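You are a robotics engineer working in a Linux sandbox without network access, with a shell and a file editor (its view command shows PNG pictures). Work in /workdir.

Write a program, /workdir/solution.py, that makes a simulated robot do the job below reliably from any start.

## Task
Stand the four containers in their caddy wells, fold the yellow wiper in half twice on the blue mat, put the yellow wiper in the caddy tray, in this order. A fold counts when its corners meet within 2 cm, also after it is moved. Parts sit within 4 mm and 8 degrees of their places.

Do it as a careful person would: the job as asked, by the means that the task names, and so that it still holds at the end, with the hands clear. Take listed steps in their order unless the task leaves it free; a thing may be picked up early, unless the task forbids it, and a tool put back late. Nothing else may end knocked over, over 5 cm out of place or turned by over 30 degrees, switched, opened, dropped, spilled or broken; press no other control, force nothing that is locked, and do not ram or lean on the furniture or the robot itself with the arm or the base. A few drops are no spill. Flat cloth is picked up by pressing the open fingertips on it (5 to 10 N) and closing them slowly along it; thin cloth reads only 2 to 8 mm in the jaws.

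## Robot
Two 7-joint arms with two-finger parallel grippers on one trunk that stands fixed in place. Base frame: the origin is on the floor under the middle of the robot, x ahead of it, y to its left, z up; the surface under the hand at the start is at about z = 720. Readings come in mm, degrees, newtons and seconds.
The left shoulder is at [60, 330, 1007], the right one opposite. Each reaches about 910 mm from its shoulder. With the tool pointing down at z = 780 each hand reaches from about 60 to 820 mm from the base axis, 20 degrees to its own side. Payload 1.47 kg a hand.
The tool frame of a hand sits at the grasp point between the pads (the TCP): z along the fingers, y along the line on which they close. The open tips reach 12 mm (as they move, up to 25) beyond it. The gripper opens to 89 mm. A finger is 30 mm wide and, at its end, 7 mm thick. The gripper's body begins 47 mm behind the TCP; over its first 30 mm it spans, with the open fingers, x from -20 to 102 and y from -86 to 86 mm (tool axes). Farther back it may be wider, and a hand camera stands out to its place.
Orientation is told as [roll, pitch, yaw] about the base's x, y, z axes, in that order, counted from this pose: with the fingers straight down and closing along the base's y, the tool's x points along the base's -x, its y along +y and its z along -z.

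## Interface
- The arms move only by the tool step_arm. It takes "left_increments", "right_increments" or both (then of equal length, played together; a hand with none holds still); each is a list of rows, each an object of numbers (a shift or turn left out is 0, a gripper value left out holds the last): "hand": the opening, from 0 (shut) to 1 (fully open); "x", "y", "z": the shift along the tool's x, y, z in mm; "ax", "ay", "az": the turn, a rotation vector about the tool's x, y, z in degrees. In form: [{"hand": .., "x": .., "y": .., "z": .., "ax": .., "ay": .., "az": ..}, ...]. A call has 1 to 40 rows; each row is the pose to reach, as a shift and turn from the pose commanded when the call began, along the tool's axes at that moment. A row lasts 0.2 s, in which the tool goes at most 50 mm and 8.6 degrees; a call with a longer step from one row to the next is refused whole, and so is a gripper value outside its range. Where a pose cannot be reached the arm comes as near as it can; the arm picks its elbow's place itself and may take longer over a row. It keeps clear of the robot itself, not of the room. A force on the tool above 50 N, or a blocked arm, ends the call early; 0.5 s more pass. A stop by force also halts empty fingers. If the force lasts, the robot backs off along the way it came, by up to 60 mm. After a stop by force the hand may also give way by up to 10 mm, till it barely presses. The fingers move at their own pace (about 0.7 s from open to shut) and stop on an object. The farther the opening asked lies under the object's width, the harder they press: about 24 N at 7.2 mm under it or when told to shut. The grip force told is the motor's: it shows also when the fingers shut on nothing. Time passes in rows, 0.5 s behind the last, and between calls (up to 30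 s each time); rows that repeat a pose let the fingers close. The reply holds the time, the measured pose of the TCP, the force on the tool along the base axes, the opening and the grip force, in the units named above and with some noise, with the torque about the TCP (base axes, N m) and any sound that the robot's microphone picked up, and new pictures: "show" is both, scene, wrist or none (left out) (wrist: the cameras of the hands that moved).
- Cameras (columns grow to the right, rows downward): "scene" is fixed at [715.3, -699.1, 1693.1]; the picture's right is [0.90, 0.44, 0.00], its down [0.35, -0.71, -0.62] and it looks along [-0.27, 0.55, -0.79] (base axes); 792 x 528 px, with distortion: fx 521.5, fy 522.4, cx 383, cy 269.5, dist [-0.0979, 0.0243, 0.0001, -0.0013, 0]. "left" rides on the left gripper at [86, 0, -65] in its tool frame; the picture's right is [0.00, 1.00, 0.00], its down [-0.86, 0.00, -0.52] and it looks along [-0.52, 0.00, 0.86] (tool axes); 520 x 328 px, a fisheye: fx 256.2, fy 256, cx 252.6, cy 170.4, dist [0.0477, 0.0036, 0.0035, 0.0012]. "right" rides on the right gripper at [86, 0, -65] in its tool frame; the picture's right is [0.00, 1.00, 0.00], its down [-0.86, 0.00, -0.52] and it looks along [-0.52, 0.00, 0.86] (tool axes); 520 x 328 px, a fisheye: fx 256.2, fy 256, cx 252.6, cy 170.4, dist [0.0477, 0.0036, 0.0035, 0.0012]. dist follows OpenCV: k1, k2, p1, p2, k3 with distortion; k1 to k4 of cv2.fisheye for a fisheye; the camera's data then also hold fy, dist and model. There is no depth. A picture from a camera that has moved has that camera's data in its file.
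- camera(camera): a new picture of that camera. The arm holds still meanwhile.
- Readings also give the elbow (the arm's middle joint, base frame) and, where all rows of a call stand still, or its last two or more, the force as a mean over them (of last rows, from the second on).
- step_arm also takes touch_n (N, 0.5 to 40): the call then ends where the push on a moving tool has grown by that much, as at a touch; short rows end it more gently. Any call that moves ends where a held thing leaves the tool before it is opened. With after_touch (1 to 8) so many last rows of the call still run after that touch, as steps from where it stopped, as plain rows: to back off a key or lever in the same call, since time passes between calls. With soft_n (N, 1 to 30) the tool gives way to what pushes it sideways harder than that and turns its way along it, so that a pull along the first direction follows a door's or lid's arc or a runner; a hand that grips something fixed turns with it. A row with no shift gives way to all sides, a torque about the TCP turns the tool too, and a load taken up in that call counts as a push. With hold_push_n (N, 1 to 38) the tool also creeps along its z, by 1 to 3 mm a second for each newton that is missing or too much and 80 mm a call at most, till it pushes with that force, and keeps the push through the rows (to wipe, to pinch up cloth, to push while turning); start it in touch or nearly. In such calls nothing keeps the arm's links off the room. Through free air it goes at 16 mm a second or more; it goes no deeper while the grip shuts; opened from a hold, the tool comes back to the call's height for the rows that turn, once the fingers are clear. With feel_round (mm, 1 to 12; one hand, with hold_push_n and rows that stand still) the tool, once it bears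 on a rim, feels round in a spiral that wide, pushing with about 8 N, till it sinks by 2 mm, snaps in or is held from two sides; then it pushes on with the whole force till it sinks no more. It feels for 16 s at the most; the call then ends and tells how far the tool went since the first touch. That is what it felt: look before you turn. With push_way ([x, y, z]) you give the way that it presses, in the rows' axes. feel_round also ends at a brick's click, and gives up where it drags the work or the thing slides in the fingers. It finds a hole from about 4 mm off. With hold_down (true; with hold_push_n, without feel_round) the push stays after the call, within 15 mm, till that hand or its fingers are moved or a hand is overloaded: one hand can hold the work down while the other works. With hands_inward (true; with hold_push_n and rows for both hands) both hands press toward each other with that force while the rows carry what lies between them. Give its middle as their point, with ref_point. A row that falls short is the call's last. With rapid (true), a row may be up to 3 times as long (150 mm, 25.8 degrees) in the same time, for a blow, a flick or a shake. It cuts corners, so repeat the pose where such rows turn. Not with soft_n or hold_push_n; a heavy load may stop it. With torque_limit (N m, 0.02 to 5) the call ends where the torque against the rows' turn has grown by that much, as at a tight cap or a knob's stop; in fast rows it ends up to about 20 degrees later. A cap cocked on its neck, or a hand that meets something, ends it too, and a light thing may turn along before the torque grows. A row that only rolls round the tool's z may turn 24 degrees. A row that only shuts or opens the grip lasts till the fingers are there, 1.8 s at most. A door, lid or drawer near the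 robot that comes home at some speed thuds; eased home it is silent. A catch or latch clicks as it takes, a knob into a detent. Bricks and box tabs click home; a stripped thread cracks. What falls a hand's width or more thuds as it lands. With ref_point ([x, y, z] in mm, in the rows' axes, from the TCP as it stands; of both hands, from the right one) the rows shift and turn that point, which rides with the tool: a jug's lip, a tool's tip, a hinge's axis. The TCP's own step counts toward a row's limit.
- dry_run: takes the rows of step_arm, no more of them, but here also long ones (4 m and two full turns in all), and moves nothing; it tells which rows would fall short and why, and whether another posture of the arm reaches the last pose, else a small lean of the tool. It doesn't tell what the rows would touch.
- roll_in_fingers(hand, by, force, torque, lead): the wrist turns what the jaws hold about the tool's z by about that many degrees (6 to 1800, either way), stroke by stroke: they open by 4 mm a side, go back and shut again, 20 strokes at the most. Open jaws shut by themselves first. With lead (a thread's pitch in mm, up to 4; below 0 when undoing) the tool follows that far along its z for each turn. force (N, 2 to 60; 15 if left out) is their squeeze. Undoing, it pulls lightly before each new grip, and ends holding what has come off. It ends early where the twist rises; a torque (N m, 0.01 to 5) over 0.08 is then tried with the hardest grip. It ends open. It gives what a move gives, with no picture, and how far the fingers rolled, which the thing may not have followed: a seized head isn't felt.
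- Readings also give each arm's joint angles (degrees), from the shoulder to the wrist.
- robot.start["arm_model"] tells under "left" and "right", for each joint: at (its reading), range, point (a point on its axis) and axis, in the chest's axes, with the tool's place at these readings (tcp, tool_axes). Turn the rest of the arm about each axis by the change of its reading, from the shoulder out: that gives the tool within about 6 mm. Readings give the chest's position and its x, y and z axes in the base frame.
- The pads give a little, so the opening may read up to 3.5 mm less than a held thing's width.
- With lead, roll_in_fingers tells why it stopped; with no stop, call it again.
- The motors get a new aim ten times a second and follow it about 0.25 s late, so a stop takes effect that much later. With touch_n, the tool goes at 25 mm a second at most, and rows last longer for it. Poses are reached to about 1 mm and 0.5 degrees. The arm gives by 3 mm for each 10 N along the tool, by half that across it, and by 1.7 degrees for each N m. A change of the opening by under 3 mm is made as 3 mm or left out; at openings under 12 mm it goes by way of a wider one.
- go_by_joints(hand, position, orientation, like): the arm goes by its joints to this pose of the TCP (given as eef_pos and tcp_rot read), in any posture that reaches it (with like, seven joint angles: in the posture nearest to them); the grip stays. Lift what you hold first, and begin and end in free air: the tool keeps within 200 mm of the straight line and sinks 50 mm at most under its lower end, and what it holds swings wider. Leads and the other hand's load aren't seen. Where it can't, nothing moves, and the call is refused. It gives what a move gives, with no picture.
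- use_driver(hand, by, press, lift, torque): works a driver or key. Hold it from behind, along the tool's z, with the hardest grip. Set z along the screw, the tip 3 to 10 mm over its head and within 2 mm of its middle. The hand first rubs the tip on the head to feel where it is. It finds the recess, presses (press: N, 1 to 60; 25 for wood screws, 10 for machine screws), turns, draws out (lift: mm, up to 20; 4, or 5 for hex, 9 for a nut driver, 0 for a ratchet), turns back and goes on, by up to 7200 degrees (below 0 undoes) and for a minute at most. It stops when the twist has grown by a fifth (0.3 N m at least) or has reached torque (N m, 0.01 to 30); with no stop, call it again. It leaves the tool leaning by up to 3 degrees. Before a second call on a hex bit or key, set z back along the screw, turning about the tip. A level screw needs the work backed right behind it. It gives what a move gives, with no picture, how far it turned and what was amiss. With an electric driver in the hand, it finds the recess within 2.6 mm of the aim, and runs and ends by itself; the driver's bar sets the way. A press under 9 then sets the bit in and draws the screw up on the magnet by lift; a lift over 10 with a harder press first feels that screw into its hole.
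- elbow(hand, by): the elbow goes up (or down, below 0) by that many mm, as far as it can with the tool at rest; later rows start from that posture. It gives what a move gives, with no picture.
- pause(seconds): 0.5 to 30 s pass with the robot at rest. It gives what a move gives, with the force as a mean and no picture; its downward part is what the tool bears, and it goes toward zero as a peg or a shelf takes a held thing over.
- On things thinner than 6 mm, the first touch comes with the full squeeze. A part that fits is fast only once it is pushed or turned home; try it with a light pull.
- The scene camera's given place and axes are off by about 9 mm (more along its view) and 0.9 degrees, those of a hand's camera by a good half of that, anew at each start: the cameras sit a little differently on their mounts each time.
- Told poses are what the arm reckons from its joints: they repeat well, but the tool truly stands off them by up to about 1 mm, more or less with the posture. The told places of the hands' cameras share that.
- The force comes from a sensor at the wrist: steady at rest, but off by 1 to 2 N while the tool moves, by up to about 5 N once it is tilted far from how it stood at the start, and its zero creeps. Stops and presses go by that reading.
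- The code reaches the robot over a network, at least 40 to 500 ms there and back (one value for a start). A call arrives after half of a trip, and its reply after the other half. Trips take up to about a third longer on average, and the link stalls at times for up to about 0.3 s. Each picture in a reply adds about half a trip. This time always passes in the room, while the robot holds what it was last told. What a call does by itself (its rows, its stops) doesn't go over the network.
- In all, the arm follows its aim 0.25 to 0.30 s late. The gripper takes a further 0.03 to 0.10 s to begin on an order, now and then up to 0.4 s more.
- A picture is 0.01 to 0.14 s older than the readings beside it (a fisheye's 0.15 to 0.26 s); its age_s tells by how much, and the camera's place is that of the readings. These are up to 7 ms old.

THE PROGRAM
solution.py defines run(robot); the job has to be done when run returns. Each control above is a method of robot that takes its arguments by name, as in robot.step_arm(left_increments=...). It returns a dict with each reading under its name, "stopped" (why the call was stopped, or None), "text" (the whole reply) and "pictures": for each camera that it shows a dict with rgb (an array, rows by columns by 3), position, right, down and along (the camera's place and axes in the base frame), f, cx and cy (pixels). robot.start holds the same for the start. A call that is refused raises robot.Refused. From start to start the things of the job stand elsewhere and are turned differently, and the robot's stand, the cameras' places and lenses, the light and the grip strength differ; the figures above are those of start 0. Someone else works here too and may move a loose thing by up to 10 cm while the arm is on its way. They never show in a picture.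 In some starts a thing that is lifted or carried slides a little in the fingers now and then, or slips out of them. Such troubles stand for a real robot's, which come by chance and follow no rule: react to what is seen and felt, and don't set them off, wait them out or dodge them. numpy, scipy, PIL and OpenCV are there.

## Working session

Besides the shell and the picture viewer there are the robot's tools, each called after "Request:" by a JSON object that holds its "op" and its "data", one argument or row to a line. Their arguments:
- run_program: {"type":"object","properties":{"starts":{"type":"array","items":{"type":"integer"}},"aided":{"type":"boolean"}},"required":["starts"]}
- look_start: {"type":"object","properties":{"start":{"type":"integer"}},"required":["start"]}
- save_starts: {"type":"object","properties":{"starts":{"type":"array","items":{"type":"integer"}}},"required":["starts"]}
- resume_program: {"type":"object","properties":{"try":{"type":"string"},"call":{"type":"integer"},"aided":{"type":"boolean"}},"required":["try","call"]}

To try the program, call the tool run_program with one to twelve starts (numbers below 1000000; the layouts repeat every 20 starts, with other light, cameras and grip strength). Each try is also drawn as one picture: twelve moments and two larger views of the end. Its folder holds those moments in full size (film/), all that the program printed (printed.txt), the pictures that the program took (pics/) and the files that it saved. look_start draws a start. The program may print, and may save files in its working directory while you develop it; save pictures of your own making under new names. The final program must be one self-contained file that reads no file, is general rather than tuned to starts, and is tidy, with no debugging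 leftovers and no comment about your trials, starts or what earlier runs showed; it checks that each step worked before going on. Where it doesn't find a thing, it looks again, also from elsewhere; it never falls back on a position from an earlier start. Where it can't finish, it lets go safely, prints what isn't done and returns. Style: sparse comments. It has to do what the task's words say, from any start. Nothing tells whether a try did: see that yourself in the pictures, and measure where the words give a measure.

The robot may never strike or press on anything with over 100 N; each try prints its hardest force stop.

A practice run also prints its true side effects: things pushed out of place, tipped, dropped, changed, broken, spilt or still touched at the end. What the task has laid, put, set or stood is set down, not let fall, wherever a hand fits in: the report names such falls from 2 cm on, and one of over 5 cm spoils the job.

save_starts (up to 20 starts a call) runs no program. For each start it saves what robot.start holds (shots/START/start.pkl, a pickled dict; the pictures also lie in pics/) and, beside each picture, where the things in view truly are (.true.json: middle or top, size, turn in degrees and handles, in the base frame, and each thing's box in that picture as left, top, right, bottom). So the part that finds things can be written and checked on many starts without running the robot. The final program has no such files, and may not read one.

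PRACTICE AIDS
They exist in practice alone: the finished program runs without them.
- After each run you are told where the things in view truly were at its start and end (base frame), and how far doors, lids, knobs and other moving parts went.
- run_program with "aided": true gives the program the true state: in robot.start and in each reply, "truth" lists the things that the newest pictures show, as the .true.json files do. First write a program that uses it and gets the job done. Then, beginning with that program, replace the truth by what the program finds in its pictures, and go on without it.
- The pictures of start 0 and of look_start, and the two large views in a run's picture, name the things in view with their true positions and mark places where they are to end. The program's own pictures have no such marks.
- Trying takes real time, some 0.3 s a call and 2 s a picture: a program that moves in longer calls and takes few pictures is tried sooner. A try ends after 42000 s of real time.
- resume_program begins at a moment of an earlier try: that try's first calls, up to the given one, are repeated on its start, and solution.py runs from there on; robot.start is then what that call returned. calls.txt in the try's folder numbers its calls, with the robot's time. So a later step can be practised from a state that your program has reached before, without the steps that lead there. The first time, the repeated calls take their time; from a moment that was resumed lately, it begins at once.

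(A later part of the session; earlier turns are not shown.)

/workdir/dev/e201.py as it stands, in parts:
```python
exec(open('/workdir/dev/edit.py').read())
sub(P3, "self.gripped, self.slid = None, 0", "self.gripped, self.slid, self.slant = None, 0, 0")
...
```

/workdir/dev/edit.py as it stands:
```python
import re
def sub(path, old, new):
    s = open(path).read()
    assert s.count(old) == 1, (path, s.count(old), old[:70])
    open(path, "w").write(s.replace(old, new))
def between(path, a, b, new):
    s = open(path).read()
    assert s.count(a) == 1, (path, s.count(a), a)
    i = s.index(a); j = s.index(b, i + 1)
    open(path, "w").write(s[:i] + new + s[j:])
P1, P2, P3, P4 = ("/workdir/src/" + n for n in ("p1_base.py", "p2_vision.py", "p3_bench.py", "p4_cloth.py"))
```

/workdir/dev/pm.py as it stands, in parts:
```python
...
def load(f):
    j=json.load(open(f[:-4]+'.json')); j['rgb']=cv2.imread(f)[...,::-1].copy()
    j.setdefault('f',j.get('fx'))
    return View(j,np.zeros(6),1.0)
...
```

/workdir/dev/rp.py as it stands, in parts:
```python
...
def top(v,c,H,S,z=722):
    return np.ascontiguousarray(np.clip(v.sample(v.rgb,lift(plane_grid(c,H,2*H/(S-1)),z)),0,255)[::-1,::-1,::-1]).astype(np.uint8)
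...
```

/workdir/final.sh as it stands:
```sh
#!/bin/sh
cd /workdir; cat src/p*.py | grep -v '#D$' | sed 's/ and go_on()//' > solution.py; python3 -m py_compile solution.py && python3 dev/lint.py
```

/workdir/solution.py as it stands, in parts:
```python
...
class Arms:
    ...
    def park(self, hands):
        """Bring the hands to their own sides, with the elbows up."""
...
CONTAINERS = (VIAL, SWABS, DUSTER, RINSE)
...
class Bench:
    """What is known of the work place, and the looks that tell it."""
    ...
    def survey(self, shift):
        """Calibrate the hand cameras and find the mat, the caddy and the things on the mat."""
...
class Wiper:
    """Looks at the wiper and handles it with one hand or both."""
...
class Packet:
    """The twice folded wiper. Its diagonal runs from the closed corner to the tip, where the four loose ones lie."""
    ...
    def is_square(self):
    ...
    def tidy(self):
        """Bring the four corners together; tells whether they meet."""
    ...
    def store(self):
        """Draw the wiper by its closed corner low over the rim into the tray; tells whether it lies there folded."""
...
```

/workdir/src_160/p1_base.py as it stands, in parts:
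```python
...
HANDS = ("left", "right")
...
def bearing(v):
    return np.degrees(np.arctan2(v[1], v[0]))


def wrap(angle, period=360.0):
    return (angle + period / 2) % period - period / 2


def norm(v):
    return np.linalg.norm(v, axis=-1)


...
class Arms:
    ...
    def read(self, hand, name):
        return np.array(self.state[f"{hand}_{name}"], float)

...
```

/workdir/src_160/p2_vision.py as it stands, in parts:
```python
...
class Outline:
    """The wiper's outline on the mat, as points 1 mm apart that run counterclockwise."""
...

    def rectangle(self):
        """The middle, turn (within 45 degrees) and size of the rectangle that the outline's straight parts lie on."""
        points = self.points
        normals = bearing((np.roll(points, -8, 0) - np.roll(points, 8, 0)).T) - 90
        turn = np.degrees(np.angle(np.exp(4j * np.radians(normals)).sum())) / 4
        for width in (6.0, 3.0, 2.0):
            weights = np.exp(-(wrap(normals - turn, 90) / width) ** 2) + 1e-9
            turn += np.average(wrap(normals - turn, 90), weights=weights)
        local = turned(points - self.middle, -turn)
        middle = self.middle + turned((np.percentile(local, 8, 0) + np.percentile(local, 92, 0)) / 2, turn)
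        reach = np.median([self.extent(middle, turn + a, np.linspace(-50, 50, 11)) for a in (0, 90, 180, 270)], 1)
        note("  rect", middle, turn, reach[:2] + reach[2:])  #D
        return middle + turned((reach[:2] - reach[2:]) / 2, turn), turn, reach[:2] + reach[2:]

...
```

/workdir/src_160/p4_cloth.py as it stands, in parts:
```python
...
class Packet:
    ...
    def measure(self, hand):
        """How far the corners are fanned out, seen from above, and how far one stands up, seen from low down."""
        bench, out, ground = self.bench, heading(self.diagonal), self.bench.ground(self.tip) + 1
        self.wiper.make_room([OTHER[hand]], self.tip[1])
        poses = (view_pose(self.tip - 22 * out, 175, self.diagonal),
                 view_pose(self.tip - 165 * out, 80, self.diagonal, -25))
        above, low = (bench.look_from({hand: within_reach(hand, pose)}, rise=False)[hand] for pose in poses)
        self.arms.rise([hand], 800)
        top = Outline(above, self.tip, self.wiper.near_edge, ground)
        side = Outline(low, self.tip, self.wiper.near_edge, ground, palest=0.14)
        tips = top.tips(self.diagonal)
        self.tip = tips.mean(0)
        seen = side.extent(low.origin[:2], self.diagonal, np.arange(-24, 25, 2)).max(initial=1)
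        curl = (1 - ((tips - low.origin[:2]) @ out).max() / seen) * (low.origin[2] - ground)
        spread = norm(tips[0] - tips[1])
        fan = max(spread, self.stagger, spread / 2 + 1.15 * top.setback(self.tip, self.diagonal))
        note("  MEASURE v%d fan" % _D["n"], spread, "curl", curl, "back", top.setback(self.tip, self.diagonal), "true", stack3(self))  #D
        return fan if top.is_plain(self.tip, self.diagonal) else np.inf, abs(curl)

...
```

View /workdir/dev/m.png

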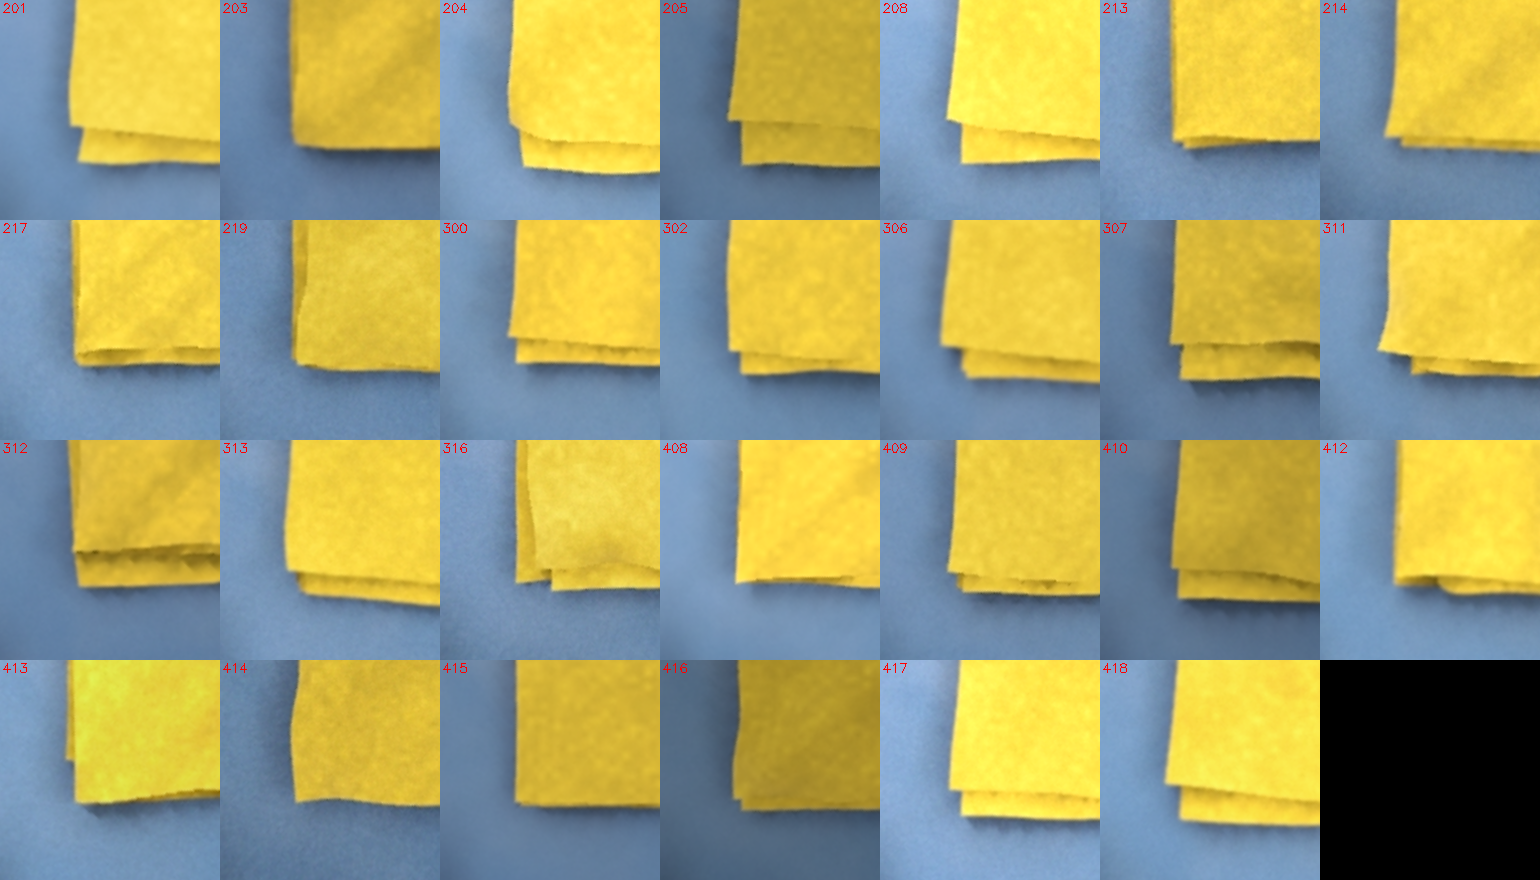

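```bash
cd /workdir; cat > dev/e202.py <<'EOF'
exec(open('/workdir/dev/edit.py').read())
sub(P2, '''    def rectangle(self):
''', '''    def ledge(self, tip):
        """How far from a tip the corner of another layer makes a step in the outline."""
        found = 0
        for way in (-1, 1):
            side = np.roll(self.points, -norm(self.points - tip).argmin(), 0)[::way][:45]
            courses = bearing((side[4:] - side[:-4]).T)
            bends = way * wrap(courses[4:] - courses[:-4])
            steps = np.minimum(-bends[:-5], bends[5:])
            if steps.max() > 16:
                found = max(found, norm(side[9 + steps.argmax()] - tip))
        return found

    def rectangle(self):
''')
sub(P4, "fan = max(spread, self.stagger, spread / 2", "fan = max(spread, self.stagger, top.ledge(self.tip), spread / 2")
EOF
python3 dev/e202.py && ./final.sh && cat > dev/w11.py <<'EOF'
exec(open('/workdir/dev/rp.py').read())
keep=pickle.load(open('/workdir/dev/keep.pkl','rb'))
for r in dict.fromkeys(k[0] for k in keep):
    out=[]
    for h in HANDS:
        P,d,tip=keep[r,h]; o=Outline.__new__(Outline); o.points=P; s=0
        for way in (-1,1):
            side=np.roll(P,-norm(P-tip).argmin(),0)[::way][:45]; c=bearing((side[4:]-side[:-4]).T); b=way*wrap(c[4:]-c[:-4]); s=max(s,np.minimum(-b[:-5],b[5:]).max())
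        out.append('%s ledge %4.1f (score %2.0f)'%('mat' if h=='left' else 'tray',o.ledge(tip),s))
    print(r,*out,'BAD' if r[-3:] in('204','307','412') else '')
EOF
python3 dev/w11.py; grep -n "" runs/160_start415/calls.txt | tail -90 | awk 'NR%6==0'; ls runs/160_start415/pics/*.png | sed 's/.*\///' | sort -n | tail -16 | tr '\n' ' '
```

```text
attrs never read set()
2102 lines; 0 over 120; longest 120
151_start201 mat ledge  8.4 (score 30) tray ledge  0.0 (score  3) 
151_start203 mat ledge  0.0 (score 11) tray ledge  0.0 (score  3) 
151_start204 mat ledge  0.0 (score  9) tray ledge  0.0 (score  5) BAD
151_start205 mat ledge  8.7 (score 46) tray ledge  0.0 (score  6) 
151_start208 mat ledge  8.3 (score 38) tray ledge  0.0 (score  4) 
151_start213 mat ledge  0.0 (score  8) tray ledge  0.0 (score  3) 
151_start214 mat ledge  0.0 (score 10) tray ledge  0.0 (score  5) 
151_start217 mat ledge  0.0 (score 10) tray ledge  0.0 (score  3) 
151_start219 mat ledge  0.0 (score 10) tray ledge  0.0 (score  3) 
158_start300 mat ledge 10.6 (score 22) tray ledge  0.0 (score  3) 
158_start302 mat ledge  0.0 (score 11) tray ledge  0.0 (score  3) 
158_start306 mat ledge  0.0 (score 10) tray ledge  0.0 (score  3) 
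158_start307 mat ledge  8.5 (score 28) tray ledge  0.0 (score  6) BAD
158_start311 mat ledge  7.8 (score 35) tray ledge  0.0 (score  5) 
158_start312 mat ledge  0.0 (score 10) tray ledge  0.0 (score  3) 
158_start313 mat ledge  0.0 (score 10) tray ledge  0.0 (score  3) 
158_start316 mat ledge 14.1 (score 36) tray ledge 16.2 (score 26) 
160_start408 mat ledge  0.0 (score 11) tray ledge  0.0 (score  2) 
160_start409 mat ledge  0.0 (score 10) tray ledge  0.0 (score  4) 
160_start410 mat ledge  0.0 (score  9) tray ledge  0.0 (score  6) 
160_start412 mat ledge 19.3 (score 21) tray ledge  0.0 (score  4) BAD
160_start413 mat ledge 16.7 (score 21) tray ledge 18.6 (score 36) 
160_start414 mat ledge  0.0 (score 10) tray ledge  0.0 (score  6) 
160_start415 mat ledge  0.0 (score 12) tray ledge  0.0 (score  4) 
160_start416 mat ledge  0.0 (score  5) tray ledge  0.0 (score  5) 
160_start417 mat ledge  0.0 (score 10) tray ledge  0.0 (score  1) 
160_start418 mat ledge  9.2 (score 22) tray ledge 10.0 (score 20) 
198:198 354.1 s camera
204:204 364.5 s step_arm
210:210 382.6 s step_arm
216:216 403.0 s step_arm
222:222 418.7 s step_arm
228:228 430.2 s step_arm
234:234 445.6 s step_arm
240:240 470.8 s step_arm
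246:246 482.5 s step_arm
252:252 493.0 s step_arm
258:258 503.4 s elbow
264:264 522.4 s step_arm
270:270 536.1 s step_arm
276:276 547.3 s step_arm
282:282 559.3 s step_arm
165_right.png 167_right.png 186_right.png 215_left.png 235_right.png 242_right.png 256_right.png 287_right.png 290_left.png 292_left.png 298_right.png 300_right.png 317_right.png 319_right.png 321_right.png 326_right.png 
```

```bash
cd /workdir; cp solution.py final_161.py; grep camera runs/160_start415/calls.txt | tail -11; sed -n '222,238p' runs/160_start415/calls.txt; cat final_161.py - > solution.py <<'EOF'


def run(robot):
    bench = Bench(robot)
    bench.survey(0)
    bench.seated = set(CONTAINERS)
    bench.standing.clear()
    wiper = Wiper(bench)
    packet = Packet(wiper)
    print(packet.is_square() and packet.tidy() and packet.is_square() and packet.store())
    bench.arms.park(HANDS)
EOF
```

```text
205 364.7 s camera
217 403.2 s camera
245 480.2 s camera
248 487.6 s camera
250 490.2 s camera
255 497.7 s camera
257 501.7 s camera
273 541.4 s camera
275 544.8 s camera
277 547.5 s camera
281 555.8 s camera
222 418.7 s step_arm
223 422.2 s step_arm
224 423.3 s step_arm
225 425.1 s step_arm
226 427.3 s step_arm
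227 428.6 s step_arm
228 430.2 s step_arm
229 431.6 s step_arm
230 437.5 s step_arm
231 442.3 s step_arm
232 443.3 s step_arm
233 444.3 s step_arm
234 445.6 s step_arm
235 446.8 s step_arm
236 448.5 s step_arm
237 449.9 s step_arm
238 459.2 s step_arm
```

Request:
{"op": "resume_program", "data": {
  "try": "160_start415",
  "call": 245
}}

```text
start 415: the program ran to its end; ended at 583 s after 50 calls; force stops 0; side effects: none; picture: runs/161_start415/film.png
truly, at the start (base frame, mm): rinse bottle middle [551.0, 261.0, 790.0], turned 93.0 degrees; swab canister middle [402.0, 114.0, 773.0], turned -44.0 degrees; duster can middle [542.0, 188.0, 782.0], turned -153.0 degrees; lens fluid vial middle [307.0, 248.0, 764.0], turned 148.0 degrees; yellow wiper middle [467.0, -33.0, 734.0], its own corners [[512.0, 5.0, 721.0], [570.0, -52.0, 736.0], [359.0, -89.0, 722.0], [457.0, 53.0, 721.0]], 31% lying open; blue mat top [480.0, -30.0, 720.0], turned -90.0 degrees; caddy tray top [420.0, -340.0, 724.0], turned -90.0 degrees; wipe-down caddy middle [456.0, -340.0, 737.0], turned -90.0 degrees; laser line leaflet middle [791.0, -50.0, 853.0], turned 90.0 degrees
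truly, at the end (base frame, mm): rinse bottle middle [561.0, -259.0, 794.0], turned 93.0 degrees; swab canister middle [559.0, -436.0, 777.0], turned -44.0 degrees; duster can middle [560.0, -377.0, 786.0], turned -152.0 degrees; lens fluid vial middle [559.0, -321.0, 768.0], turned 148.0 degrees; yellow wiper middle [426.0, -337.0, 731.0], its own corners [[386.0, -249.0, 727.0], [386.0, -242.0, 728.0], [387.0, -241.0, 730.0], [388.0, -249.0, 725.0]], 25% lying open; blue mat top [480.0, -30.0, 720.0], turned -90.0 degrees; caddy tray top [420.0, -340.0, 724.0], turned -90.0 degrees; wipe-down caddy middle [456.0, -340.0, 737.0], turned -90.0 degrees
On the mat, the corners lie 14 mm apart.
In the tray, the corners lie 11 mm apart.
True
```

```bash
cd /workdir; ./final.sh; cmp solution.py final_161.py && echo restored; diff final_160.py solution.py; grep -nE "open\(|pickle|imwrite|truth|note\(|#D|go_on\(|start [0-9]|trial" solution.py; grep -n "^\s*#" solution.py
```

```text
attrs never read set()
2102 lines; 0 over 120; longest 120
restored
736a737,748
>     def ledge(self, tip):
>         """How far from a tip the corner of another layer makes a step in the outline."""
>         found = 0
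>         for way in (-1, 1):
>             side = np.roll(self.points, -norm(self.points - tip).argmin(), 0)[::way][:45]
>             courses = bearing((side[4:] - side[:-4]).T)
>             bends = way * wrap(courses[4:] - courses[:-4])
>             steps = np.minimum(-bends[:-5], bends[5:])
>             if steps.max() > 16:
>                 found = max(found, norm(side[9 + steps.argmax()] - tip))
>         return found
> 
1436c1448
< WORK_SECONDS = 5100
---
> WORK_SECONDS = 10800
1989c2001
<         fan = max(spread, self.stagger, spread / 2 + 1.15 * top.setback(self.tip, self.diagonal))
---
>         fan = max(spread, self.stagger, top.ledge(self.tip), spread / 2 + 1.15 * top.setback(self.tip, self.diagonal))
25:# A tool pose: yaw 0 has the camera on the robot's side, pitch tips the fingers toward the camera, roll sideways.
33:# A picture that shows too little leaves a fit without data, which ends in a ValueError.
290:# ---------------------------------------------------------------- seeing
295:# body: the height of its wide part; bands and lid: (height, radius, colour) on the side and on top;
296:# well: its place from the tray's middle.
597:    # Anything pale beside the cap has the colour of a white body, so the outline decides which way it points.
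603:        # Its glass has the hue of its cap, but is darker.
643:# ---------------------------------------------------------------- seeing the wiper
770:# ---------------------------------------------------------------- the bench
774:# The levels at which a container's foot may be carried.
810:        # The foot and axis of those standing or lying containers that have fallen on or against the wells.
1048:        # Close under its shoulder, the left hand only gets there slanted.
1388:        # Feeling for the well may have dragged the caddy along.
1442:# ---------------------------------------------------------------- the wiper
1446:# Near a corner's tip the fingers gather all the layers that lie there, a narrow pinch farther in only the top one.
1449:# How far apart the corners may look; the rest of the 20 mm is left for the error of the measure.
1451:# What the jaws read on a ridge that is surely one layer, on any clean ridge of one layer, and on one of two layers.
1454:# The fingertips of both hands, on a line that runs from the right to the left one. `left` and `right` are the yaws
1455:# counted from that line, so that 0 and 180 have the cameras face each other; `lean` tips the fingers across the line
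1456:# and `splay` toward each other.
1459:# A place to take the wiper: `out` points away from the cloth, `belief` is how likely it is one of its own corners.
1797:        # Taut cloth can stay hooked on a fingertip, and drops off as the hand rises toward the other one.
1880:                # What is rolled up between two hands unrolls when it hangs from one.
2070:# ---------------------------------------------------------------- the job
```

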